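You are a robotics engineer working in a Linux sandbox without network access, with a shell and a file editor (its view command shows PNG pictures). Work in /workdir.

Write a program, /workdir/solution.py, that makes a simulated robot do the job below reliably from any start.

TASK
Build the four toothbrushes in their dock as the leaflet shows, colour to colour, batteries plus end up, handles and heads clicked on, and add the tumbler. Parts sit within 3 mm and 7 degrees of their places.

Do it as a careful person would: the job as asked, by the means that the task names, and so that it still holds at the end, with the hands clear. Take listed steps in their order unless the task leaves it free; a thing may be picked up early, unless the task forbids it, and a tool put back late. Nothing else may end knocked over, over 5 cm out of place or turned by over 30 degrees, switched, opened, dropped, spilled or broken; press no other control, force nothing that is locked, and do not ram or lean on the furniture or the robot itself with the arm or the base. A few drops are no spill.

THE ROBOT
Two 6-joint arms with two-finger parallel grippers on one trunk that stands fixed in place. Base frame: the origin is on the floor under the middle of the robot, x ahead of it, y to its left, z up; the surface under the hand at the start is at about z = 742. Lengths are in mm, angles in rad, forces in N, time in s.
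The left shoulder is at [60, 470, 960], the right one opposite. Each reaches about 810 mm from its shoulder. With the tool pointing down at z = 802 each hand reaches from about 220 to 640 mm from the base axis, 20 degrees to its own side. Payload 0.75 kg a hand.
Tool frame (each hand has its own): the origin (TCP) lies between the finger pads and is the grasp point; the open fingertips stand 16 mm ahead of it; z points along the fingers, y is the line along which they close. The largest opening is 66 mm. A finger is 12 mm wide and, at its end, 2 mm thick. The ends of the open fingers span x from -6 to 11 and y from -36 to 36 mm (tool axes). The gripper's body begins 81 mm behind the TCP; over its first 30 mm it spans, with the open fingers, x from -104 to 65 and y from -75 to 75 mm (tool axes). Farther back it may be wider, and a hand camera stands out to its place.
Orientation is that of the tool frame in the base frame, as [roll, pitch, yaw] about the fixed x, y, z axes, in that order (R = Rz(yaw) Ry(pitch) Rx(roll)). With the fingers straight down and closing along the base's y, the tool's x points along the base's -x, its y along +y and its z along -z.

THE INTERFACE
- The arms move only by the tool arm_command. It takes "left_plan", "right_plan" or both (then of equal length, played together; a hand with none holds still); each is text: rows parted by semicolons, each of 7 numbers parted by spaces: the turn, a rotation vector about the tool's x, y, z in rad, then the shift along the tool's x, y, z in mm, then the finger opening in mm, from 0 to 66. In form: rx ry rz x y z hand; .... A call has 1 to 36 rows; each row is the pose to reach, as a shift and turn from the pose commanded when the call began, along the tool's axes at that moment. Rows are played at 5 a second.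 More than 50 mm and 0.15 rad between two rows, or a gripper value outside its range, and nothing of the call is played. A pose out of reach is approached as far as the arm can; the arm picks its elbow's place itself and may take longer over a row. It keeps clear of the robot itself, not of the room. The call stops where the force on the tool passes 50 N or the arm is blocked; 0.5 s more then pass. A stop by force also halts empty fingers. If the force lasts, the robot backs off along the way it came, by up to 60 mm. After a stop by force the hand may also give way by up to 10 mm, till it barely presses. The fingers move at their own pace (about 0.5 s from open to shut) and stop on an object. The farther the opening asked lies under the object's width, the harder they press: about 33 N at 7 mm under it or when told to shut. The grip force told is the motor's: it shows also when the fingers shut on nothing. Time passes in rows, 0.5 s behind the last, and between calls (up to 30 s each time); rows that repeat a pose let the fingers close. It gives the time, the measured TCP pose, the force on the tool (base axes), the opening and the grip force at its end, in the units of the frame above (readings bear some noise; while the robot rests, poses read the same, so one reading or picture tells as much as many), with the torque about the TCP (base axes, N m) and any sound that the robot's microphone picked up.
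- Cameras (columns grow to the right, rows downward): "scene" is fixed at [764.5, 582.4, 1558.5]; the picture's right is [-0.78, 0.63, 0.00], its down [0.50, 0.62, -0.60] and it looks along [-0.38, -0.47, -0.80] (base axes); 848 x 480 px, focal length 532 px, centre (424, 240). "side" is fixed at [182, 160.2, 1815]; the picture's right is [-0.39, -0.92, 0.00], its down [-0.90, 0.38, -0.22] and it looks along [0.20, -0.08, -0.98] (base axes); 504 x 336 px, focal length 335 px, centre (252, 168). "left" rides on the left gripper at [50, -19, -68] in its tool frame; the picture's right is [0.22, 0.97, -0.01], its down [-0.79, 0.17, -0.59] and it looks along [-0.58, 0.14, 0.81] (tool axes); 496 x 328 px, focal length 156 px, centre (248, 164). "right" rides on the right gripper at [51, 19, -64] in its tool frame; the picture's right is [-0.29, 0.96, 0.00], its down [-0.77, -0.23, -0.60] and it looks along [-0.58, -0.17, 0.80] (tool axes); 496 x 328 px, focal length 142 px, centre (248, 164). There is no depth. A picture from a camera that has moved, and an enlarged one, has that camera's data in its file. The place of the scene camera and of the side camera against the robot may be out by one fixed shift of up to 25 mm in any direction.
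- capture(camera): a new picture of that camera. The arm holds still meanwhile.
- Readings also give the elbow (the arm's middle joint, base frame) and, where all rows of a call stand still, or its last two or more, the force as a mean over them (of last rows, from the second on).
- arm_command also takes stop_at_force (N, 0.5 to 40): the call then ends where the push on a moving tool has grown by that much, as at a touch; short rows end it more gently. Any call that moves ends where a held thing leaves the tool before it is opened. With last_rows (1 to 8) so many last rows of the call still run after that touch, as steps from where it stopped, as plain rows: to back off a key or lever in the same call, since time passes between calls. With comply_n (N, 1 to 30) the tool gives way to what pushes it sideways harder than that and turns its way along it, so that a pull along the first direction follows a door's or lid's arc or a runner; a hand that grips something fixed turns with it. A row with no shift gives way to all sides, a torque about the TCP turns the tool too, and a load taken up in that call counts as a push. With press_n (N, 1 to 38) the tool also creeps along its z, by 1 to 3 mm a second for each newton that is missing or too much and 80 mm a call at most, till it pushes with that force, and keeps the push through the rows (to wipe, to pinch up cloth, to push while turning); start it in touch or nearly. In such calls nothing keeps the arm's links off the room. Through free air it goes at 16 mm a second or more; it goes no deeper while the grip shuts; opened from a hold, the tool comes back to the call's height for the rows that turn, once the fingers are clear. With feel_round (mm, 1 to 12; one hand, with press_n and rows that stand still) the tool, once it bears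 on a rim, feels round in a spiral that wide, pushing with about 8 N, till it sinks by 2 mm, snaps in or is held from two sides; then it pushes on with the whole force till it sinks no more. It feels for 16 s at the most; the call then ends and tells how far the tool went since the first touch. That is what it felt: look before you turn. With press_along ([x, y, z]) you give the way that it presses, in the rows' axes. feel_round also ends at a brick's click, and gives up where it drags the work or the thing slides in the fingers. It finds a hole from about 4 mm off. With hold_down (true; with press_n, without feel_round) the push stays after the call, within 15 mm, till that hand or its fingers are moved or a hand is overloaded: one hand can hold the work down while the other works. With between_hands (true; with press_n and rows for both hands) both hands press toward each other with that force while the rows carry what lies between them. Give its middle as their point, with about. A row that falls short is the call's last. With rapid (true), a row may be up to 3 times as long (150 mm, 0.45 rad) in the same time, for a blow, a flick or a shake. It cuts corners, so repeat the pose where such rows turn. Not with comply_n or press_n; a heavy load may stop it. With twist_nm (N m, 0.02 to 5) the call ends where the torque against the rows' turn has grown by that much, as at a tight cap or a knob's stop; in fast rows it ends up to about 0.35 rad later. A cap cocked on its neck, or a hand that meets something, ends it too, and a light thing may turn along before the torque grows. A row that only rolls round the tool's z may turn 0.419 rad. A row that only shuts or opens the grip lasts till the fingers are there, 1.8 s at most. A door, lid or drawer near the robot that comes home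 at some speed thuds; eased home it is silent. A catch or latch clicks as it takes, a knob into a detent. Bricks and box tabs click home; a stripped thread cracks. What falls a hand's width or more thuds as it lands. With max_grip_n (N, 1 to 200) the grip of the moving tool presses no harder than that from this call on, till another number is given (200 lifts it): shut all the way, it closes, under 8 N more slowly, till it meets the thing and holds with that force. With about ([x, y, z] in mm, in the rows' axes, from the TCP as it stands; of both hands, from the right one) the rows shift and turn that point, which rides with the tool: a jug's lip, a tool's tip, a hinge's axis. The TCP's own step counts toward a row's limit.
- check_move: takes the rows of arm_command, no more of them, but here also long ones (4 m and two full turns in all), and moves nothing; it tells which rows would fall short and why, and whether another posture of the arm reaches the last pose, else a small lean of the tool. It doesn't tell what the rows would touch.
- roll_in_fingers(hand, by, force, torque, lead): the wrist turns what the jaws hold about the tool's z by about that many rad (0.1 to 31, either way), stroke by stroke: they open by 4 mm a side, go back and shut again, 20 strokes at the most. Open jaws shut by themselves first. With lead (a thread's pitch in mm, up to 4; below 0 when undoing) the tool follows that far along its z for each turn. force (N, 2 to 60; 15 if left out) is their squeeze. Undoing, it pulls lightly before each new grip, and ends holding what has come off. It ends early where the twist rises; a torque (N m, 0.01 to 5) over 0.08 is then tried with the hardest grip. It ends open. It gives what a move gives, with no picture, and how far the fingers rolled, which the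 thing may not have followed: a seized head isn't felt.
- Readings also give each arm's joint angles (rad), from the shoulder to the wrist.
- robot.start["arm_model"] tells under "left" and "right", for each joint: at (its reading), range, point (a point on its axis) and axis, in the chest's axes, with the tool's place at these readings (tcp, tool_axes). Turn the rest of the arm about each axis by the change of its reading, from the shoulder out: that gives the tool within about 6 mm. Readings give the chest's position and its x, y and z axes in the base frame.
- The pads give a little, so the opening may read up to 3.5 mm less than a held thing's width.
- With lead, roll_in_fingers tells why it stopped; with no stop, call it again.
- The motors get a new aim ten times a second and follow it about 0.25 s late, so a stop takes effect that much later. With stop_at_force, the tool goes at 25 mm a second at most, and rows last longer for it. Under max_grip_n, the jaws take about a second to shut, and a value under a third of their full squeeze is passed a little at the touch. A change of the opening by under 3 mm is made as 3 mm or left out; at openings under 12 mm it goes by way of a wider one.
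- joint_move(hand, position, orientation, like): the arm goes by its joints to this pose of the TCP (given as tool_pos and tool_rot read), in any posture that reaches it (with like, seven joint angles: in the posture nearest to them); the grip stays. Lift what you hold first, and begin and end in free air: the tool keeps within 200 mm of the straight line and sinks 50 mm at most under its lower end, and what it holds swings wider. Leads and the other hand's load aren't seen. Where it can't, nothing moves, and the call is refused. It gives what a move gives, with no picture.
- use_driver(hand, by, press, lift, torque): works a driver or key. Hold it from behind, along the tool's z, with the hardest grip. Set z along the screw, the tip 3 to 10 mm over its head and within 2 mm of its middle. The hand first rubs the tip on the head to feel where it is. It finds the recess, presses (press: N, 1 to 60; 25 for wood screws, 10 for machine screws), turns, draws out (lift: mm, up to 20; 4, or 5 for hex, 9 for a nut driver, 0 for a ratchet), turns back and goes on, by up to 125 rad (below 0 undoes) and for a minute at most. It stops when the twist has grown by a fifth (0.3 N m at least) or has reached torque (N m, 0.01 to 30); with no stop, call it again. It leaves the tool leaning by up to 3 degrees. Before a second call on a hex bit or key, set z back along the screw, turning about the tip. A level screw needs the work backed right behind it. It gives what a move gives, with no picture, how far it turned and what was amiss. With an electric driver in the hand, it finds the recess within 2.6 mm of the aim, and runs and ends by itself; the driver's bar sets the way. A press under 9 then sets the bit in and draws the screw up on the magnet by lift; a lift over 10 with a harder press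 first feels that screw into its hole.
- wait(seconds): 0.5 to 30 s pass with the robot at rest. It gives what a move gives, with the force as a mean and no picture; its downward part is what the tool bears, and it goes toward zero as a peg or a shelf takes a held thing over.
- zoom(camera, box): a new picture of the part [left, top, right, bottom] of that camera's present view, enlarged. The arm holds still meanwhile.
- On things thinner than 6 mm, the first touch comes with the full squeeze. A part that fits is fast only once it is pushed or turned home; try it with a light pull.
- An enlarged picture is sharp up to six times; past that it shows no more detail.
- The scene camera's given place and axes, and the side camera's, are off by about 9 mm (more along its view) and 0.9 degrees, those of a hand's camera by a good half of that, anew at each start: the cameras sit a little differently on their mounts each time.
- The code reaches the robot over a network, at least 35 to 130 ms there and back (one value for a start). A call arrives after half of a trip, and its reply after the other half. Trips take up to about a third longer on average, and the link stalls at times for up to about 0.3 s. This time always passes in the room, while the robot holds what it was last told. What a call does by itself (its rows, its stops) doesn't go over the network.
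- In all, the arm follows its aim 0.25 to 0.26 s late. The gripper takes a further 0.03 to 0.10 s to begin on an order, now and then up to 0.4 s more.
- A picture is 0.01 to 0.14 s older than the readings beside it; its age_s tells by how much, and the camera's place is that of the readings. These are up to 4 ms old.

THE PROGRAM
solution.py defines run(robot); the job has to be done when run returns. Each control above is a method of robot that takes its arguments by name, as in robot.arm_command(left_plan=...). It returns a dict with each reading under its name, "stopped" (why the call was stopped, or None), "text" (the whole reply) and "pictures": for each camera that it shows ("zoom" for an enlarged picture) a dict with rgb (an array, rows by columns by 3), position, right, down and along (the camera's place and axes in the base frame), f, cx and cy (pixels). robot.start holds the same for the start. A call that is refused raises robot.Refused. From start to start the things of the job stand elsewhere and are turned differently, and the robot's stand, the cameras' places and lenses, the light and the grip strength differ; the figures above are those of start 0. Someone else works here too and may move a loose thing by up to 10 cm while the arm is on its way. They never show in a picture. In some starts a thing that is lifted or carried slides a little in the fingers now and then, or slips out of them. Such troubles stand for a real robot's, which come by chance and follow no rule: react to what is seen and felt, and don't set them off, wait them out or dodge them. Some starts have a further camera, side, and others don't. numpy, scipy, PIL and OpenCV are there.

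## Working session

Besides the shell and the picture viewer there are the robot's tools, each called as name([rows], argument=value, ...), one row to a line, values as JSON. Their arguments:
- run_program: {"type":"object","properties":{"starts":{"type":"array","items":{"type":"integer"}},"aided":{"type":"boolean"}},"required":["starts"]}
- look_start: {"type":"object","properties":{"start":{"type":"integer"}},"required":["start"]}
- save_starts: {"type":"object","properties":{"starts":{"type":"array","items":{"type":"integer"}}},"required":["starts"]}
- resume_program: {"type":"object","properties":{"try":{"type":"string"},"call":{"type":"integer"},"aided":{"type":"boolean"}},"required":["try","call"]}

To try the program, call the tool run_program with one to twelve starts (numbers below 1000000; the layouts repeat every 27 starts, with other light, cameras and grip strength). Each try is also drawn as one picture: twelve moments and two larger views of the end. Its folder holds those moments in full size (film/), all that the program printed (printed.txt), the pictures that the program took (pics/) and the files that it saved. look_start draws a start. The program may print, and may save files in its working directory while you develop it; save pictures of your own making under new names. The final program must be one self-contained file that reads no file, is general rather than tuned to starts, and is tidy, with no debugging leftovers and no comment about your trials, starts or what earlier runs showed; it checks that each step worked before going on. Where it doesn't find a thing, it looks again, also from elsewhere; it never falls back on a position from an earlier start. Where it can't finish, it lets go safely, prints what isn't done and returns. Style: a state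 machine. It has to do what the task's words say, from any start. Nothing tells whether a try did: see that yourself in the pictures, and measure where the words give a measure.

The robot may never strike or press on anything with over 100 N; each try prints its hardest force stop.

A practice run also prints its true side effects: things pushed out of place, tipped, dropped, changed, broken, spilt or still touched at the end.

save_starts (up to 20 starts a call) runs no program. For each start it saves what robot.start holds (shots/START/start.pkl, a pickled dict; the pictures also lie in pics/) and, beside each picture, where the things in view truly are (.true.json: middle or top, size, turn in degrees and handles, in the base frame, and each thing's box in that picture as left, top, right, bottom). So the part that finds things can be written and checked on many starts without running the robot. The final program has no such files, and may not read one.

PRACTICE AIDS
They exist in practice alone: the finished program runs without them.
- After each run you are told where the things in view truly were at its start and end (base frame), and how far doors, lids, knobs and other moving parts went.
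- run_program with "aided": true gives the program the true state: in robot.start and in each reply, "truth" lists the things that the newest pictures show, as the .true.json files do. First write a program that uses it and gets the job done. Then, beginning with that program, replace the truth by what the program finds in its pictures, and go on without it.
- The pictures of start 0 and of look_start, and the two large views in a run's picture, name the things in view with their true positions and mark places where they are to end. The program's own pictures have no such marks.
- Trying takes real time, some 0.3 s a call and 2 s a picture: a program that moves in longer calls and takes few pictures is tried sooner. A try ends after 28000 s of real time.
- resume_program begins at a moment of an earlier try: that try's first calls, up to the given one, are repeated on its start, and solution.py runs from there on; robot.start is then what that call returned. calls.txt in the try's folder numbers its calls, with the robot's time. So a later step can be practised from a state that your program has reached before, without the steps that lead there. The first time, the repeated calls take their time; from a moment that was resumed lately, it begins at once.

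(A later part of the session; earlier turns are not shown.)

```bash
cd /workdir && cat dev/an92.py; cat src/d_arm.py
```

```text
from state import *
out=pickle.load(open('/tmp/rack.pkl','rb')); print(len(out),sorted(len(o[2]) for o in out)[:10],np.percentile([o[3] for o in out],[50,90,100]))
for th in ((.08,.16,.5),(.08,.16,.25),(.06,.1,.2),(.12,.2,.3)):
    r=sorted([(round(float((abs(o[2])>th).any(1).mean()),2),o[0][1:],o[1]) for o in out])[::-1]; print(th,r[:7],r[len(r)//2][0])
    r=sorted([(round(float((abs(o[2]-np.median(o[2],0)*(0,0,1))>th).any(1).mean()),2),o[0][1:],o[1]) for o in out])[::-1]; print('   ',r[:7],r[len(r)//2][0])
from c_parts import *  # DEV


# ----------------------------------------------------------------------------
# One arm: its true geometry, its soft joints and its camera
# ----------------------------------------------------------------------------

# A joint comes to rest off its aim by its sag (rad per N m of gravity), and short of that by
# its friction (rad, and rad per N m). What this leaves out is learnt from move to move.
SAG = np.array([0.0, 2.3, 2.5, 10.0, 8.0, 8.0]) * 1e-3
FRICTION = np.array([2.8, 3.5, 4.5, 4.0, 3.8, 3.5]) * 1e-3
LOAD_FRICTION = np.array([0.0, 1.4, 1.3, 4.0, 2.0, 15.0]) * 1e-3
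STIFFNESS = np.array([150.0, 270.0, 280.0, 80.0, 95.0, 38.0])  # N m per rad
HARDEST_PUSH = 36.0  # N
EMPTY = 2.5  # fingers that are shut closer than this hold nothing


class Setback(Exception):
    """A step did not go as planned."""


class Arm:
    def __init__(self, robot, side):
        self.robot, self.side = robot, side
        self.kin = Kinematics(robot.start["arm_model"][side], robot.start["chest position"])
        self.set_errors(np.zeros(18))
        self.clicks = 0
        self.read(robot.start)
        self.aim, self.in_step = self.q.copy(), False
        self.moves = 0  # since the commanded pose was last made known; each adds a little error
        self.opening = 66.0
        self.learnt = np.zeros((2, 6))
        self.held, self.grip = None, None  # the part in the fingers and its pose in the tool
        self.lens = robot.start["pictures"][side]
        self.balance = white_balance(self.lens)
        self.mount = self.find_mount(inverse(read_pose(robot.start, side)) @ camera_pose(self.lens))

    def find_mount(self, told):
        """Where the camera really sits, from how it sees the fingertips."""
        fits = [Fit([View(self.lens, told)], fingertips_model(self.gap), pose(p=told[:3, 2] * d),
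                    spread((4, 4, 8), 0.35, told[:3, :3], told[:3, 3]), search=8) for d in (-8, 0, 8)]
        return inverse(max(fits, key=lambda fit: fit.share).T) @ told

    def set_errors(self, errors):
        self.offsets, self.base, self.tip = errors[:6], twist(errors[6:12]), twist(errors[12:])

    def tool_at(self, q):
        """The true pose of the tool at these joint readings."""
        return self.base @ self.kin.forward(q + self.offsets) @ self.tip

    def joints_for(self, T):
        return self.kin.solve(inverse(self.base) @ T @ inverse(self.tip)) - self.offsets

    @property
    def tool(self):
        return self.tool_at(self.q)

    def read(self, reply):
        """Take in a reply; the joint readings are sharpened by the reading of the tool's pose."""
        q, T = np.array(reply[self.side + "_joint angles"])[JOINTS], read_pose(reply, self.side)
        F, noise = self.kin.forward(q), np.array([0.15, 0.15, 0.15, 1e-3, 1e-3, 1e-3])
        J = self.kin.jacobian(q) / noise[:, None]
        miss = np.r_[T[:3, 3] - F[:3, 3], log_rot(T[:3, :3] @ F[:3, :3].T)] / noise
        self.q = q + np.linalg.solve(J.T @ J + np.eye(6) / 8e-4 ** 2, J.T @ miss)
        self.gap = float(reply[self.side + "_finger_gap"])
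        self.force = np.array(reply[self.side + "_ft_force"])

    def call(self, control, **arguments):
        """One call to the robot; the clicks that it heard are counted."""
        try:
            reply = getattr(self.robot, control)(**arguments)
        except self.robot.Refused as refusal:
            raise Setback(f"{control} was refused: {refusal}") from refusal
        self.clicks += len(re.findall(r"heard.*(?:snap|click)", reply["text"]))
        return reply

    def gravity(self, q):
        """The torque of the arm's own weight on each joint, in N m."""
        T, axes, points = self.kin.frames(q)
        links = ((0.8, 0.33 * points[1] + 0.67 * points[2], 2),
                 (0.85, 0.37 * points[2] + 0.63 * points[3], 3), (0.75, apply(T, [-20, 0, -110]), 6))
        return sum((np.cross(centre - points, -9.81e-3 * mass * UP) * axes).sum(1) * (np.arange(6) < n)
                   for mass, centre, n in links)

    def lag(self, q, way):
        """Reading less aim, for joints that have come there in the given directions."""
        load = self.gravity(q)
        return (SAG * load - way * (FRICTION + LOAD_FRICTION * np.abs(load))
                + self.learnt[(way > 0) * 1, range(6)])

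    def neutral(self):
        """The aim at which the joints would rest where they are, pushing on nothing."""
        return self.q - SAG * self.gravity(self.q) - self.learnt.mean(0)

    def give(self, q):
        """How far the aims must lie beyond a posture for each newton of a push straight down."""
        T, axes, points = self.kin.frames(q + self.offsets)
        lever = (T @ (*PADS, 1))[..., None, :3] - points
        return -1e-3 * np.cross(axes, lever)[..., 2] / STIFFNESS

    def play(self, aims, **options):
        """Send joint aims as rows; steps too long for one row are divided."""
        self.get_in_step()
        rows = [self.aim]
        for aim in aims:
            distance, angle = gap_between(self.kin.forward(rows[-1]), self.kin.forward(aim))
            rows += list(np.linspace(rows[-1], aim, int(max(distance / 47, angle / 0.142)) + 2)[1:])
        for first in range(1, len(rows), 36):
            chunk = np.array(rows[first:first + 36])
            steps = twist_between(self.kin.forward(self.aim), self.kin.forward(chunk))
            plan = "; ".join("%.6f %.6f %.6f %.3f %.3f %.3f %.1f" % (*s[3:], *s[:3], self.opening)
                             for s in steps)
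            reply = self.call("arm_command", **{self.side + "_plan": plan}, **options)
            self.read(reply)
            self.aim, self.moves = chunk[-1], self.moves + 1
            if reply["stopped"] or "out of reach" in reply["text"]:
                self.aim, self.in_step = self.neutral(), False
                raise Setback(f"the {self.side} arm stopped: {reply['stopped'] or 'out of reach'}")

    def get_in_step(self):
        """Rows count from the commanded pose; this makes that pose known, where the robot allows."""
        if not self.in_step:
            T = self.kin.forward(self.aim)
            with suppress(Setback):
                reply = self.call("joint_move", hand=self.side, position=T[:3, 3].tolist(),
                                  orientation=Rotation.from_matrix(T[:3, :3]).as_euler("xyz").tolist(),
                                  like=np.insert(self.aim, 2, 0).tolist())
                self.read(reply)
                self.in_step, self.moves = not reply["stopped"], 0

    def follow(self, path, free=True):
        """Bring the joints along a path. In free air, learn how far they lag."""
        start, last, aim, aims = self.q, self.q, self.aim, []
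        way = np.zeros(6)
        if np.abs(path[-1] - start).max() > 0.3:
            self.learnt *= 0.7
        for q in path:
            moving = np.abs(q - last) > 7e-4
            way, last = np.where(moving, np.sign(q - last), way), np.where(moving, q, last)
            aim = np.where(way != 0, q - self.lag(q, way), aim)
            aims.append(aim)
        self.play(aims + [aim])
        distance, angle = gap_between(self.tool, self.tool_at(path[-1]))
        if free and (distance > 15 or angle > 0.06):
            self.aim, self.in_step = self.neutral(), False
            raise Setback(f"the {self.side} arm did not get where it was sent")
        if free:
            miss = np.clip(self.q - path[-1], -0.008, 0.008)
            rows = (way > 0) * 1, range(6)
            self.learnt[rows] = np.clip(self.learnt[rows] + 0.25 * miss * (way != 0), -0.015, 0.015)

    def glide(self, T, pace=8.0, free=True):
        """Move the tool along a straight line, slowing down toward its end."""
        start = self.tool
        distance, angle = gap_between(start, T)
        count = int(max(distance / pace, angle / 0.05)) + (2 if distance > 3 else 1)
        shares = np.sin(np.pi / 2 * np.arange(1, count + 1) / count)
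        path = self.joints_for(np.array([between(start, T, share) for share in shares]))
        if self.kin.slack(path).min() < 0 or np.abs(np.diff(np.vstack([self.q, path]), axis=0)).max() > 0.6:
            raise Setback(f"the {self.side} arm cannot reach there")
        self.follow(path, free)

    def set_fingers(self, opening, force=200):
        self.opening = float(np.clip(opening, 0, 66))
        self.play([self.aim] * 2, max_grip_n=force)

    def look(self, points=None, margin=10.0):
        """A view from the hand, enlarged to the given points and so many mm around them."""
        tool = self.tool
        whole = View(self.lens, tool @ self.mount)
        size = np.array(whole.free.shape[::-1])
        share = 1.0
        if points is not None:
            pixels = whole.project(points)
            pad = (margin * whole.f / np.maximum(whole.depth(points), 20.0))[:, None]
            low, high = np.clip((pixels - pad).min(0), 0, size), np.clip((pixels + pad).max(0), 0, size)
            share = max(((high - low) / size).max(), 1 / 6)
        if share > 0.92:
            picture = self.call("capture", camera=self.side)["pictures"][self.side]
        else:
            corner = np.clip((low + high - share * size) / 2, 0, size * (1 - share))
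            box = np.r_[corner, corner + share * size].round().astype(int).tolist()
            picture = self.call("zoom", camera=self.side, box=box)["pictures"]["zoom"]
        view = View(picture, whole.T, self.balance)
        for sign in (-1, 1):
            for first in (0, 1):
                view.hide(apply(tool, finger_corners(self.gap, sign, FINGER[first:2 + 2 * first])),
                          1.5 + view.f / 120)
        return view
```

```bash
cd /workdir && cat dev/an91.py; cat src/i_job.py; grep -n "def find_platform" -A32 src/*.py; grep -n "def colour_features" -B3 -A12 src/*.py; grep -n "TABLE_SPREAD" src/*.py
```

```text
from state import *
import state,re
out=[]
for d in sorted(glob.glob('/workdir/runs/01[5-8]*')+glob.glob('/workdir/runs/02[145]*')):
    run=d.split('/')[-1]; L=open(d+'/trace.txt').read().split('\n')
    for i,l in enumerate(L):
        if re.search(r'\] plan .*head',l) and len(L)>i+5 and 'shut' in L[i+3] and ('inhand' in L[i+4] or 'rack' in L[i+4]):
            num=lambda s:int(s[1:s.index(']')])
            room,before=at(run,num(L[i+1])); part=room.part; T=part.T; foot=T[:3,3]
            if T[2,2]<.9 or foot[2]<room.table+6: continue
            V=state._cache[run][2]; after=mkview(*V[num(L[i+4])])
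            reply=[r for n,k,r in state._cache[run][0][1:] if not n.startswith('note')][num(L[i+3])-1]
            arm=[a for a in room.arms if a.side==V[num(L[i+4])][1]['side']][0]; arm.read(reply)
            T2=V[num(L[i+4])][1]['tool']@inverse(arm.tool)@T
            span=range(-60,61,2); around=foot+[(x,y,0) for x in span for y in span]
            shown=np.ones(len(around),bool); F=[]
            for v,X in ((before,T),(after,T2)):
                v.hide(apply(X,box_corners((-12,-16,-4),(12,12,80))),0)
                px=v.project(around); shown&=v.shows(px); F.append(np.c_[colour_features(v.colours(px[None])[0])])
            out.append((run,num(L[i+4]),(F[1]-F[0])[shown],np.linalg.norm(before.eye-after.eye)))
    state._cache.clear()
pickle.dump(out,open('/tmp/rack.pkl','wb'))
from h_skill import *  # DEV


# ----------------------------------------------------------------------------
# The job, as a state machine: each state does one step and returns the next
# ----------------------------------------------------------------------------

MOST_SETBACKS = 9  # with one part, or while getting ready


class Job:
    def __init__(self, robot):
        self.robot = robot
        self.room = Room([Arm(robot, side) for side in ("left", "right")])
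        self.part = None  # the part being worked on
        self.leg = None  # the carry under way
        self.clearing = None  # the spot that this part has to make room around
        self.failed = None  # the state that had the last setback
        self.early_setbacks = 0
        self.tries_in_hand = 0
        self.reviews = 0

    def run(self):
        state = self.find_dock
        while state:
            trace("STATE", state.__name__, self.part)  # DEV
            try:
                state = state()
            except Setback as setback:
                print(f"Setback: {setback}")
                trace("SETBACK", setback)  # DEV
                self.failed, state = state, self.recover

    def find_dock(self):
        room = self.room
        for camera in ("left", "right", "scene", "side"):
            picture = self.robot.start["pictures"].get(camera)
            if picture and not room.dock:
                room.dock = spot_dock(View(picture, balance=white_balance(picture)), room.table)
        for y in (-60, 60, -250, 250):
            target = np.array([400, y, room.table])
            if not room.dock and room.view_from(room.nearest_arm(target), target, (300, 380), (55, 85)):
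                room.dock = spot_dock(room.nearest_arm(target).look(), room.table)
        if not room.dock:
            raise Setback("the dock is not to be seen")
        return self.calibrate

    def calibrate(self):
        calibration = Calibration(self.room)
        measured = all(calibration.measure(arm) for arm in self.room.arms)
        if calibration.right_way_round < 0:
            self.room.dock = self.room.dock.reversed()
            raise Setback("the dock stands the other way round")
        if not measured:
            self.room.dock = None
            raise Setback("the dock could not be measured")
        self.room.parts = self.room.dock.parts()
        return self.look_around

    def look_around(self):
        find_platform(self.room)
        find_leaflet(self.room)
        survey(self.room, self.room.arms[0].kin.shoulder + (240, 30, 0))
        note_state(self)  # DEV
        return self.choose

    def choose(self):
        """The next part: step by step as in the leaflet, each on top of finished ones."""
        parts = self.room.parts
        ready = [part for k, part in enumerate(parts) if not part.done and part.setbacks < MOST_SETBACKS
                 and all(other.done for other in parts[:k] if other.seat == part.seat)]
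        if not ready:
            return self.review
        step = [part for part in ready if part.kind == ready[0].kind]
        self.part = min(step, key=lambda part: part.setbacks // 2)
        self.leg = self.clearing = None
        return self.verify if self.part.in_dock else self.search if self.part.T is None else self.locate

    def search(self):
        room, part = self.room, self.part
        survey(room, room.dock.T[:3, 3] if part.last_seen is None else part.last_seen, part)
        if part.T is None:
            part.setbacks += MOST_SETBACKS // 2
            raise Setback(f"the {part} is not to be found")
        return self.locate

    def locate(self):
        """Look at the part and its neighbours from close by."""
        room, part = self.room, self.part
        part.last_seen = part.middle()
        arm = room.nearest_arm(part.last_seen)
        sightings = []
        for _ in room.views_around(arm, part.last_seen, (140, 220), (36, 58), [part]):
            sure, T = look_closely(room, arm, part, part.T)
            if sure is not None:
                sightings.append((sure, T))
                if sure > 0.82 or len(sightings) > 1 and not 0.25 < sure < SURE:
                    break
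        sure, part.T = max(sightings, key=lambda sighting: sighting[0], default=(0.0, None))
        if sure < SURE:
            part.T = None
            raise Setback(f"the {part} is not seen where it was")
        check_neighbours(room, arm, part)
        return self.take

    def take(self):
        room, part = self.room, self.part
        self.leg = leg = plan_leg(room, part, self.clearing)
        if not leg:
            return self.make_room
        grasp(room, part, leg)
        self.tries_in_hand = 0
        lift(room, leg)
        fit_in_hand(room, leg.arm, seen_before=False)
        return self.seat if leg.stop is None else self.stop_over

    def make_room(self):
        """No hand gets at the part. Once its fellows are gone, move what is still in the way."""
        part = self.part
        part.setbacks += 1
        blocker = blocker_of(self.room, part) if part.setbacks > 2 and self.clearing is None else None
        if not blocker:
            raise Setback(f"no hand can bring the {part} to its place")
        self.part, self.clearing = blocker, part.middle()
        return self.locate

    def stop_over(self):
        set_down(self.room, self.leg)
        self.part.setbacks += 0.5
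        planned = self.clearing is None and not self.tries_in_hand
        return self.locate if planned and self.part.setbacks < MOST_SETBACKS else self.choose

    def set_aside(self):
        """Put a part that could not be placed back on the table, and doubt what it goes on."""
        self.leg = plan_set_aside(self.room, self.leg)
        for host in self.room.parts:
            if host.seat == self.part.seat and host.kind == HOSTS.get(self.part.kind):
                host.done = False
        return self.stop_over

    def seat(self):
        if self.tries_in_hand:
            find_dock_again(self.room, self.leg.arm)
        push_home(self.room, self.leg.arm, put_in(self.room, self.leg))
        let_go(self.leg)
        return self.verify

    def adjust(self):
        """Take a part that is in its place but not home, turn it right and push it on."""
        room, part = self.room, self.part
        self.leg = leg = plan_leg(room, part)
        if not leg:
            return self.make_room
        home = room.dock.T @ part.home
        goal = pose((home if part.kind == "head" else part.T)[:3, :3], [*part.T[:2, 3], home[2, 3]])
        grasp(room, part, leg)
        self.tries_in_hand = 0
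        leg.arm.glide(shifted(goal @ inverse(leg.arm.grip), -1.5 * UP), 3, free=False)
        push_home(room, leg.arm, goal)
        let_go(leg)
        return self.verify

    def verify(self):
        """See from up to three sides whether the part sits as it should."""
        room, part = self.room, self.part
        part.last_seen = part.middle()
        arm = self.leg.arm if self.leg else room.nearest_arm(part.last_seen)
        there = False
        for _ in room.views_around(arm, part.last_seen, (150, 240), (30, 52), [part, room.dock]):
            offset = offset_from_home(room, arm, part)
            there |= offset is not None
            if offset is not None and part.sits(offset):
                part.done = True
                return self.choose
        if not there:
            part.T, part.in_dock, part.clicked = None, False, False
            raise Setback(f"the {part} is not in its place")
        part.setbacks += 1
        return self.adjust if part.setbacks < MOST_SETBACKS else self.choose

    def review(self):
        """At the end, look once more at whatever is on top, and try again what was given up."""
        self.reviews += 1
        if self.reviews > 1:
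            return self.finish
        for part in self.room.parts:
            part.done &= part.kind not in ("head", "tumbler")
            part.setbacks = min(part.setbacks, MOST_SETBACKS - 4)
        return self.choose

    def recover(self):
        """Get the hand clear, see what it still holds, and go on from there."""
        room, part, leg = self.room, self.part, self.leg
        if not part:
            self.early_setbacks += 1
            return (self.finish if self.early_setbacks >= MOST_SETBACKS
                    else self.failed if room.dock else self.find_dock)
        part.setbacks += 1
        arm = room.working
        if arm.held:
            part.clicked |= arm.clicks > 0
            if arm.gap < EMPTY or part.clicked or over_home(room, arm):
                part.in_dock, part.last_seen, arm.held = over_home(room, arm), arm.tool[:3, 3], None
                part.T = room.dock.T @ part.home if part.in_dock else None
        with suppress(Setback):
            if leg and not arm.held:
                arm.set_fingers(leg.grip.opening)
            room.back_off(arm)
        if not arm.held:
            return self.choose
        self.tries_in_hand += 1
        if self.tries_in_hand > MOST_SETBACKS:
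            return self.finish
        return (self.seat if leg.stop is None and self.tries_in_hand < 2
                else self.set_aside if self.tries_in_hand < 5 else self.put_down_here)

    def put_down_here(self):
        """As a last resort, lower the held part where it is until something bears it."""
        arm, part = self.leg.arm, self.part
        with suppress(Setback):
            while arm.tool[2, 3] > self.room.table + 20:
                goal = shifted(arm.tool, -8 * UP)
                arm.glide(goal, 4, free=False)
                if arm.tool[2, 3] > goal[2, 3] + 4:
                    break
        let_go(self.leg)
        part.T = None
        return self.choose

    def finish(self):
        """Leave the hands empty and clear, and tell what is not done."""
        for arm in self.room.arms:
            if arm.held:
                with suppress(Setback):
                    self.put_down_here()
            for _ in range(3):
                with suppress(Setback):
                    self.room.back_off(arm)
                    self.room.park(arm)
        undone = [str(part) for part in self.room.parts if not part.done]
        if undone or not self.room.parts:
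            print("Not done: " + (", ".join(undone) or "everything"))
        else:
            print("All four toothbrushes and the tumbler are in the dock.")


def run(robot):
    Job(robot).run()
src/f_find.py:144:def find_platform(room):
src/f_find.py-145-    """See from above where the platform ends, which is where its even colour first changes."""
src/f_find.py-146-    ends = []
src/f_find.py-147-    for arm in room.arms[::-1]:
src/f_find.py-148-        spot = PLATFORM_EDGE + (0, 0.6 * arm.kin.shoulder[1], 0)
src/f_find.py-149-        if not room.view_from(arm, spot, (150, 220), (66, 78), (-0.7, 0.7)):
src/f_find.py-150-            return
src/f_find.py-151-        points = spot + [[(x, y, 0) for x in range(-22, 23)] for y in range(-48, 49, 4)]
src/f_find.py-152-        view = arm.look(points.reshape(-1, 3))
src/f_find.py-153-        rgb = np.median(view.colours(view.project(points)), axis=0)
src/f_find.py-154-        steps = np.linalg.norm(rgb[2:] - rgb[:-2], axis=1)
src/f_find.py-155-        trace("platform", steps.round())  # DEV
src/f_find.py-156-        if steps.max() < 6:
src/f_find.py-157-            return
src/f_find.py-158-        ends.append(points.mean(0)[2 + np.argmax(steps >= 6)])
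src/f_find.py-159-    across = np.cross(ends[1] - ends[0], UP)
src/f_find.py-160-    room.platform = pose(axis_rot(2, math.atan2(across[1], across[0])), np.mean(ends, 0))
src/f_find.py-161-    trace("platform", ends)  # DEV
src/f_find.py-162-
src/f_find.py-163-
src/f_find.py-164-def stereo_points(first, second):
src/f_find.py-165-    """Points in space, from corners that can be followed from one view into another."""
src/f_find.py-166-    a, b = (np.clip(view.rgb.mean(2) * 110 / view.rgb.mean(), 0, 255).astype(np.uint8)
src/f_find.py-167-            for view in (first, second))
src/f_find.py-168-    corners = cv2.goodFeaturesToTrack(a, 700, 0.02, 5, mask=cv2.erode(first.free, np.ones((13, 13))))
src/f_find.py-169-    if corners is None:
src/f_find.py-170-        return np.zeros((0, 3))
src/f_find.py-171-    corners = corners[:, 0]
src/f_find.py-172-    u = first.rays(corners)
src/f_find.py-173-    guess = second.project(first.eye + 420 * u).astype(np.float32)
src/f_find.py-174-    moved, followed, error = cv2.calcOpticalFlowPyrLK(a, b, corners, guess, winSize=(13, 13), maxLevel=2,
src/f_find.py-175-                                                      flags=cv2.OPTFLOW_USE_INITIAL_FLOW)
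src/f_find.py-176-    v, baseline = second.rays(moved), second.eye - first.eye
src/b_vision.py-11-HUES = np.radians([-48.0, -130.0, 54.0, 128.0, 186.0, -74.0])  # in the (ln R/G, ln B/G) plane
src/b_vision.py-12-
src/b_vision.py-13-
src/b_vision.py:14:def colour_features(rgb):
src/b_vision.py-15-    """ln R/G, ln B/G and ln of the brightness."""
src/b_vision.py-16-    ln = np.log(rgb + 10.0)
src/b_vision.py-17-    return ln[..., 0] - ln[..., 1], ln[..., 2] - ln[..., 1], ln.mean(-1)
src/b_vision.py-18-
src/b_vision.py-19-
src/b_vision.py-20-def affinity(rgb, material):
src/b_vision.py-21-    """The higher, the more a colour is like the material."""
src/b_vision.py-22-    a, b, light = colour_features(rgb)
src/b_vision.py-23-    hue = HUES[np.minimum(material, YELLOW)]
src/b_vision.py-24-    c, s = np.cos(hue), np.sin(hue)
src/b_vision.py-25-    tinted = a * c + b * s - 0.8 * np.abs(b * c - a * s)
src/b_vision.py-26-    plain = 0.7 * light * ((material == WHITE) * 1.0 - (material == BLACK)) - np.hypot(a, b)
src/e_room.py:24:TABLE_SPREAD = np.array([0.08, 0.16, 0.5])  # of the table's colour features within one view
src/e_room.py:167:            usual = commonest(features[shown], TABLE_SPREAD) if usual is None else usual
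src/e_room.py:168:            plain.append(shown & (np.abs(features - usual) < TABLE_SPREAD).all(-1))
```

```bash
cd /workdir && cat src/b_vision.py | sed -n 1,175p; cat src/c_parts.py
```

```text
from a_kin import *  # DEV


# ----------------------------------------------------------------------------
# Pictures, solids and fitting solids to the edges in pictures
# ----------------------------------------------------------------------------

ORANGE, GREEN, PURPLE, BLUE, TEAL, YELLOW, WHITE, BLACK, GREY, UNKNOWN, OWN = range(11)
PALE = (WHITE, GREY, UNKNOWN)
COLOUR_NAMES = ("orange", "green", "purple", "blue")
HUES = np.radians([-48.0, -130.0, 54.0, 128.0, 186.0, -74.0])  # in the (ln R/G, ln B/G) plane


def colour_features(rgb):
    """ln R/G, ln B/G and ln of the brightness."""
    ln = np.log(rgb + 10.0)
    return ln[..., 0] - ln[..., 1], ln[..., 2] - ln[..., 1], ln.mean(-1)


def affinity(rgb, material):
    """The higher, the more a colour is like the material."""
    a, b, light = colour_features(rgb)
    hue = HUES[np.minimum(material, YELLOW)]
    c, s = np.cos(hue), np.sin(hue)
    tinted = a * c + b * s - 0.8 * np.abs(b * c - a * s)
    plain = 0.7 * light * ((material == WHITE) * 1.0 - (material == BLACK)) - np.hypot(a, b)
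    return np.where(material <= YELLOW, tinted, np.where(material == UNKNOWN, 0.0, plain))


def white_balance(picture):
    """Channel gains that make the palest pixels of a picture neutral."""
    rgb = np.asarray(picture["rgb"], float).reshape(-1, 3)
    white = rgb[rgb.min(1) >= np.percentile(rgb.min(1), 99)].mean(0) + 1.0
    return np.clip(white[1] / white, 0.8, 1.25)


def camera_pose(picture):
    u, _, vt = np.linalg.svd(np.c_[picture["right"], picture["down"], picture["along"]])
    return pose(u @ vt, picture["position"])


class View:
    """A picture, the pose of its camera and the pixels that the fingers leave free."""

    def __init__(self, picture, T=None, balance=(1.0, 1.0, 1.0)):
        self.rgb = cv2.GaussianBlur(np.asarray(picture["rgb"], np.float32), (0, 0), 0.7)
        self.rgb *= np.asarray(balance, np.float32)
        self.f = float(picture["f"])
        self.centre = np.array([picture["cx"], picture["cy"]]) - 0.5
        self.T = camera_pose(picture) if T is None else T
        self.free = np.zeros(self.rgb.shape[:2], np.uint8)
        self.free[3:-3, 3:-3] = 1

    @property
    def eye(self):
        return self.T[:3, 3]

    def depth(self, points):
        return (np.asarray(points) - self.eye) @ self.T[:3, 2]

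    def project(self, points):
        c = (np.asarray(points) - self.eye) @ self.T[:3, :3]
        return self.centre + self.f * c[..., :2] / np.maximum(c[..., 2:], 1e-3)

    def rays(self, pixels):
        xy = (np.asarray(pixels, float) - self.centre) / self.f
        return unit(np.concatenate([xy, np.ones_like(xy[..., :1])], -1) @ self.T[:3, :3].T)

    def at_height(self, pixels, z):
        d = self.rays(pixels)
        return self.eye + d * ((z - self.eye[2]) / np.minimum(d[..., 2], -1e-3))[..., None]

    def colours(self, pixels):
        """Colours at pixels given as an array of rows by columns by 2."""
        return cv2.remap(self.rgb, np.asarray(pixels, np.float32), None, cv2.INTER_LINEAR,
                         borderMode=cv2.BORDER_REPLICATE)

    def shows(self, pixels):
        rows, columns = self.free.shape
        u = np.clip(np.round(pixels[..., 0]), 0, columns - 1).astype(int)
        v = np.clip(np.round(pixels[..., 1]), 0, rows - 1).astype(int)
        return self.free[v, u] > 0

    def hide(self, points, margin):
        """Mark the convex hull of some points as not to be used."""
        points = points[self.depth(points) > 2.0]
        if len(points) > 2:
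            hull = cv2.convexHull(np.clip(self.project(points), -2e4, 2e4).round().astype(np.int32))
            cv2.fillConvexPoly(self.free, hull, 0)
            cv2.polylines(self.free, [hull], True, 0, max(1, int(2 * margin)))


class Lathe:
    """A solid of revolution about z.

    Each row is a corner of the profile: radius, height, whether it shows as a line,
    and the material and shade of the face that leads on to the next corner.
    """

    def __init__(self, rows, scale):
        rows = np.array(rows, float)
        self.r, self.z = rows[:, 0] * scale, rows[:, 1] * scale
        self.sharp = rows[:, 2] > 0
        self.material, self.shade = rows[:-1, 3].astype(int), rows[:-1, 4]
        self.dr, self.dz = np.diff(self.r), np.diff(self.z)
        self.length = np.hypot(self.dr, self.dz)
        self.nr, self.nz = self.dz / self.length, -self.dr / self.length
        self.offset = self.nr * self.r[:-1] + self.nz * self.z[:-1]
        self.middle = np.array([0, 0, (self.z.min() + self.z.max()) / 2])
        self.reach = float(np.hypot(self.r, self.z - self.middle[2]).max())

    def hit(self, eye, rays):
        """Distance along each ray to the solid, and the face met."""
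        d = rays[:, None, :]
        k0, k1, n2 = self.offset - self.nz * eye[2], -self.nz * d[..., 2], self.nr ** 2
        flat = d[..., 0] ** 2 + d[..., 1] ** 2
        cross, out = eye[0] * d[..., 0] + eye[1] * d[..., 1], eye[0] ** 2 + eye[1] ** 2
        a, b, c = n2 * flat - k1 ** 2, n2 * cross - k0 * k1, n2 * out - k0 ** 2
        root = np.sqrt(np.maximum(b * b - a * c, 0))
        t = np.stack([-b - root, -b + root]) / np.where(np.abs(a) < 1e-12, 1e-12, a)
        r = np.sqrt(np.maximum(out + t * (2 * cross + t * flat), 0)) - self.r[:-1]
        z = eye[2] + t * d[..., 2] - self.z[:-1]
        along = (r * self.dr + z * self.dz) / self.length ** 2
        on = (np.abs(r * self.nr + z * self.nz) < 1e-3) & (along >= 0) & (along <= 1) & (t > 1)
        t = np.where(on, t, np.inf).min(0)
        return t.min(1), t.argmin(1)

    def outline(self, eye, step):
        """Points on the lines that the solid shows from there, their directions and labels."""
        points, tangents, labels = [], [], []
        out, bearing = math.hypot(eye[0], eye[1]), math.atan2(eye[1], eye[0])
        for i in np.flatnonzero(self.r > 0.5):
            angle = np.linspace(0, 2 * np.pi, int(np.clip(6.3 * self.r[i] / step, 10, 48)), False)
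            if not self.sharp[i]:
                faces = [max(i - 1, 0), min(i, len(self.dr) - 1)]
                facing = (self.nr[faces, None] * out * np.cos(angle - bearing)
                          + (self.nz[faces] * eye[2] - self.offset[faces])[:, None])
                angle = angle[facing[0] * facing[1] < 0]
            c, s = np.cos(angle), np.sin(angle)
            points.append(np.c_[self.r[i] * c, self.r[i] * s, np.full_like(c, self.z[i])])
            tangents.append(np.c_[-s, c, 0 * c])
            labels.append(np.full_like(c, i))
        for i in np.flatnonzero(self.length > step):
            grazing = (self.offset[i] - self.nz[i] * eye[2]) / (self.nr[i] * out + 1e-9)
            if abs(grazing) < 1 and self.nr[i] > 0:
                count = int(min(self.length[i] / step, 14))
                u = (np.arange(count) + 0.5) / count
                r, z = self.r[i] + u * self.dr[i], self.z[i] + u * self.dz[i]
                for angle in (bearing - math.acos(grazing), bearing + math.acos(grazing)):
                    c, s = math.cos(angle), math.sin(angle)
                    points.append(np.c_[r * c, r * s, z])
                    tangents.append(np.tile(unit([self.dr[i] * c, self.dr[i] * s, self.dz[i]]),
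                                            (count, 1)))
                    labels.append(i + u)
        return np.vstack(points), np.vstack(tangents), np.concatenate(labels)


class Convex:
    """The convex hull of some corners; only its edges above a given z are used as lines."""

    def __init__(self, corners, material, lowest):
        hull = ConvexHull(corners)
        self.planes = hull.equations
        self.material = np.full(len(self.planes), material)
        self.shade = np.zeros(len(self.planes))
        self.middle = corners.mean(0)
        self.reach = float(np.linalg.norm(corners - self.middle, axis=1).max())
        self.lines = []
        for i, neighbours in enumerate(hull.neighbors):
            for k, j in enumerate(neighbours):
                ends = corners[np.delete(hull.simplices[i], k)]
                if i < j and ends[:, 2].mean() > lowest:
                    self.lines.append((i, j, *ends))

    def hit(self, eye, rays):
from b_vision import *  # DEV


# ----------------------------------------------------------------------------
# The shapes of the set, for a dock 300 mm long; its true size is measured
# ----------------------------------------------------------------------------

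PROFILES = {
    "socket": [(18.3, 16, 1, OWN, 0), (18.55, 34.6, 0, OWN, 1), (17.8, 35.3, 0, OWN, 1),
               (15.4, 35.3, 0, OWN, 1), (14.2, 33.3, 1, OWN, -1), (14.5, 16, 1, OWN, 0)],
    "ring": [(28.0, 16, 0, WHITE, 0), (28.05, 26, 1, WHITE, 1), (23.6, 26, 1, WHITE, 0),
             (23.7, 16, 0, WHITE, 0)],
    "barrel": [(0, 0, 0, OWN, 0), (13.35, 0, 0, OWN, 0), (13.3, 36.7, 0, OWN, 0),
               (10.45, 36.7, 0, OWN, 0), (10.55, 44.0, 0, OWN, 0), (9.7, 45.0, 0, OWN, 0),
               (8.6, 45.0, 0, OWN, 0), (7.8, 43.9, 1, OWN, -1), (7.8, 8, 0, OWN, -1),
               (0, 8, 0, OWN, 0)],
    "battery": [(0, 0, 0, GREY, 0), (7.15, 0, 1, BLACK, 0), (7.25, 36.5, 1, YELLOW, 0),
                (7.25, 50, 1, GREY, 0), (0, 51, 0, GREY, 0)],
    "handle": [(0, 36, 0, WHITE, -1), (11.65, 36, 0, WHITE, -1), (11.65, 0, 0, WHITE, 0),
               (13.53, 0, 0, WHITE, 0), (13.5, 35.2, 1, OWN, 0), (12.44, 61.9, 1, WHITE, 0),
               (11.24, 73.3, 0, WHITE, 0), (7.56, 80.7, 0, WHITE, 0), (3.05, 80.7, 0, GREY, 0),
               (3.05, 95.8, 0, GREY, 0), (1.15, 98.0, 0, GREY, 0), (0, 98.0, 0, GREY, 0)],
    "head": [(0, 0, 0, OWN, 0), (6.92, 0, 0, OWN, 0), (7.02, 19.5, 1, WHITE, 0),
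             (4.2, 36.2, 0, WHITE, 0), (3.3, 62, 0, WHITE, 0), (0, 62, 0, WHITE, 0)],
    "brush": [(0, -4.5, 0, WHITE, 0), (4.3, -4.3, 0, WHITE, 0), (7, -2, 0, WHITE, 0),
              (7, 3, 0, WHITE, 0), (6.1, 3.2, 0, WHITE, 0), (6.15, 10.9, 0, WHITE, 0),
              (3.9, 10.9, 1, OWN, 0), (0, 10.9, 0, OWN, 0)],
    "tumbler": [(0, 0, 0, TEAL, 0), (21.45, 0, 0, TEAL, 0), (27.87, 78.4, 1, TEAL, 1),
                (25.75, 78.4, 1, TEAL, -1), (19.6, 3, 0, TEAL, -1), (0, 3, 0, TEAL, 0)],
}
PLATE = (299.3, 86.6, 16.0)
PLATE_GREY = np.array([0.957, 1.0, 1.033])
BEVEL = 1.5
SEATS = (-114.0, -60.0, -6.0, 48.0, 111.2)  # along the dock: four sockets, then the ring
BRUSH_HEIGHT = 66.7
# Sections of a finger in the tool's frame: z, x from and to, y from and to beyond the opening.
FINGER = [(16.0, -1.15, 8.7, 0.0, 1.62), (-15.0, -12.25, 14.9, 3.08, 15.25),
          (-45.0, -24.0, 26.0, 3.0, 23.0), (-62.0, -24.0, 27.0, 3.0, 23.0)]
PADS = (3.0, 0.0, 8.0)  # the middle between the fingers' pads, in the tool's frame


def part_model(kind, colour, scale):
    """A part stands on z = 0; the bristles of a head point along -y."""
    model = [(Lathe(PROFILES[kind], scale), np.eye(4), colour)]
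    if kind == "head":
        model.append((Lathe(PROFILES["brush"], scale),
                      pose(axis_rot(0, np.pi / 2), [0, 0, BRUSH_HEIGHT * scale]), colour))
    return model


def dock_model(colours, scale):
    """The dock stands on z = 0; its x points to the ring and its -y to the front."""
    model = [(Lathe(PROFILES["socket" if i < 4 else "ring"], scale),
              pose(p=[x * scale, 0, 0]), colours[i] if i < 4 else WHITE)
             for i, x in enumerate(SEATS)]
    corners = [(x * (PLATE[0] / 2 - inset), y * (PLATE[1] / 2 - inset), z)
               for x in (-1, 1) for y in (-1, 1)
               for inset, z in ((0, 0), (0, PLATE[2] - BEVEL), (BEVEL, PLATE[2]))]
    return model + [(Convex(np.array(corners) * scale, GREY, 10.0), np.eye(4), GREY)]


def finger_corners(opening, sign, sections=FINGER):
    return np.array([(x, sign * (opening / 2 + y), z) for z, back, front, inner, outer in sections
                     for x in (back, front) for y in (inner, outer)])


def fingertips_model(opening):
    return [(Convex(finger_corners(opening, sign, FINGER[:2]), BLACK, -5.0), np.eye(4), BLACK)
            for sign in (-1, 1)]


# Per kind: the height of its most telling patch of colour, how it lies (height of that point
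# and tilt in degrees) and spheres along its axis (height, radius) that stand for its bulk.
MARK = {"barrel": 24.0, "battery": 20.0, "handle": 49.0, "head": 10.0, "tumbler": 42.0}
LYING = {"barrel": (13.4, 90), "battery": (7.2, 90), "handle": (12.6, 92.5), "head": (7.0, 90),
         "tumbler": (24.6, 85.3)}
BULK = {"barrel": [(12, 14), (26, 15), (36, 13.5)],
        "battery": [(8, 8), (20, 8), (32, 8), (45, 9)],
        "handle": [(10, 15), (24, 14.5), (40, 14), (56, 13.5), (70, 12.5), (87, 5), (95, 4.5)],
        "head": [(6, 8.5), (17, 8), (29, 6.5), (40, 5), (49, 5), (58, 5), (66, 11.5)],
        "tumbler": [(20, 25), (40, 26.5), (62, 31)]}
RACK_TOP = 12.5
# Per kind, in the leaflet's order: the height of its foot in the dock, and how deep it goes in.
HOMES = {"barrel": (16.7, 18.8), "battery": (24.7, 37.0), "handle": (53.8, 8.0),
         "head": (134.8, 17.0), "tumbler": (16.0, 10.0)}
HOSTS = {"battery": "barrel", "handle": "barrel", "head": "handle"}
CLICKING = {"handle": 1.5, "head": 6.5}  # how far above their places they rest before the click


class Part:
    """One part of the set and what is known of it."""

    def __init__(self, kind, colour, scale, seat):
        self.kind, self.colour, self.scale, self.seat = kind, colour, scale, seat
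        self.model = part_model(kind, colour, scale)
        self.mark = np.array([0, 0, MARK[kind] * scale])
        self.bulk = np.array([(0, 0, z, r) for z, r in BULK[kind]]) * scale
        self.home = pose(p=np.array([SEATS[seat], 0, HOMES[kind][0]]) * scale)
        self.depth = HOMES[kind][1] * scale
        self.T = None  # its pose, while that is known and it is not in a hand
        self.last_seen = None
        self.in_dock = self.clicked = self.done = False
        self.setbacks = 0
        self.failed_turns = []  # how the tool was turned in grips that did not work

    def __str__(self):
        return f"{COLOUR_NAMES[self.colour]} {self.kind}" if self.colour <= BLUE else self.kind

    def spheres(self, T):
        return np.c_[apply(T, self.bulk[:, :3]), self.bulk[:, 3]]

    def middle(self):
        return apply(self.T, self.bulk[:, :3].mean(0))

    def away_from(self, spot):
        return np.inf if self.last_seen is None else np.linalg.norm(self.last_seen - spot)

    def sits(self, offset):
        """Whether the part is home, given its pose as seen from its place."""
        shift, turn = offset[:3, 3], log_rot(offset[:3, :3])
        heard = self.clicked or self.kind not in CLICKING
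        highest = 2.2 if heard else 0.8 if self.setbacks > 1 else -np.inf
        return (np.hypot(*shift[:2]) < 3 and shift[2] < highest
                and np.linalg.norm(turn if self.kind == "head" else offset[:2, 2]) < math.radians(5))

    def resting(self, lying, heading, floor, roll=0.0):
        """Its pose on a floor of that height, with the mark above the origin."""
        if not lying:
            return pose(axis_rot(2, heading), [0, 0, floor])
        height, tilt = LYING[self.kind]
        R = axis_rot(2, heading) @ axis_rot(1, math.radians(tilt)) @ axis_rot(2, roll)
        return pose(R, UP * (floor + height * self.scale) - R @ self.mark)


class Dock:
    def __init__(self, colours, scale, T):
        self.colours, self.scale, self.T = colours, scale, T
        self.model = dock_model(colours, scale)

    def parts(self):
        """The parts that belong in it, in the order of building."""
        own = {"battery": BLACK, "tumbler": TEAL}
        return [Part(kind, own.get(kind) or self.colours[seat], self.scale, seat)
                for kind in HOMES for seat in ((4,) if kind == "tumbler" else (3, 2, 1, 0))]

    def reversed(self):
        """The dock that has the same sockets, but its ring at their other end."""
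        middle = (SEATS[0] + SEATS[3]) / 2 * self.scale
        return Dock(self.colours[::-1], self.scale, self.T @ pose(axis_rot(2, np.pi), (2 * middle, 0, 0)))

    def corners(self):
        return apply(self.T, box_corners((-150, -44, 0), (150, 44, 25)) * self.scale)


def box_corners(low, high):
    return np.array([(x, y, z) for x in (low[0], high[0]) for y in (low[1], high[1])
                     for z in (low[2], high[2])], float)


def box_distance(points, low, high):
    """Signed distance of points from a box."""
    out = np.maximum(np.asarray(low) - points, points - np.asarray(high))
    return np.sqrt((np.maximum(out, 0) ** 2).sum(-1)) + np.minimum(out.max(-1), 0)
```

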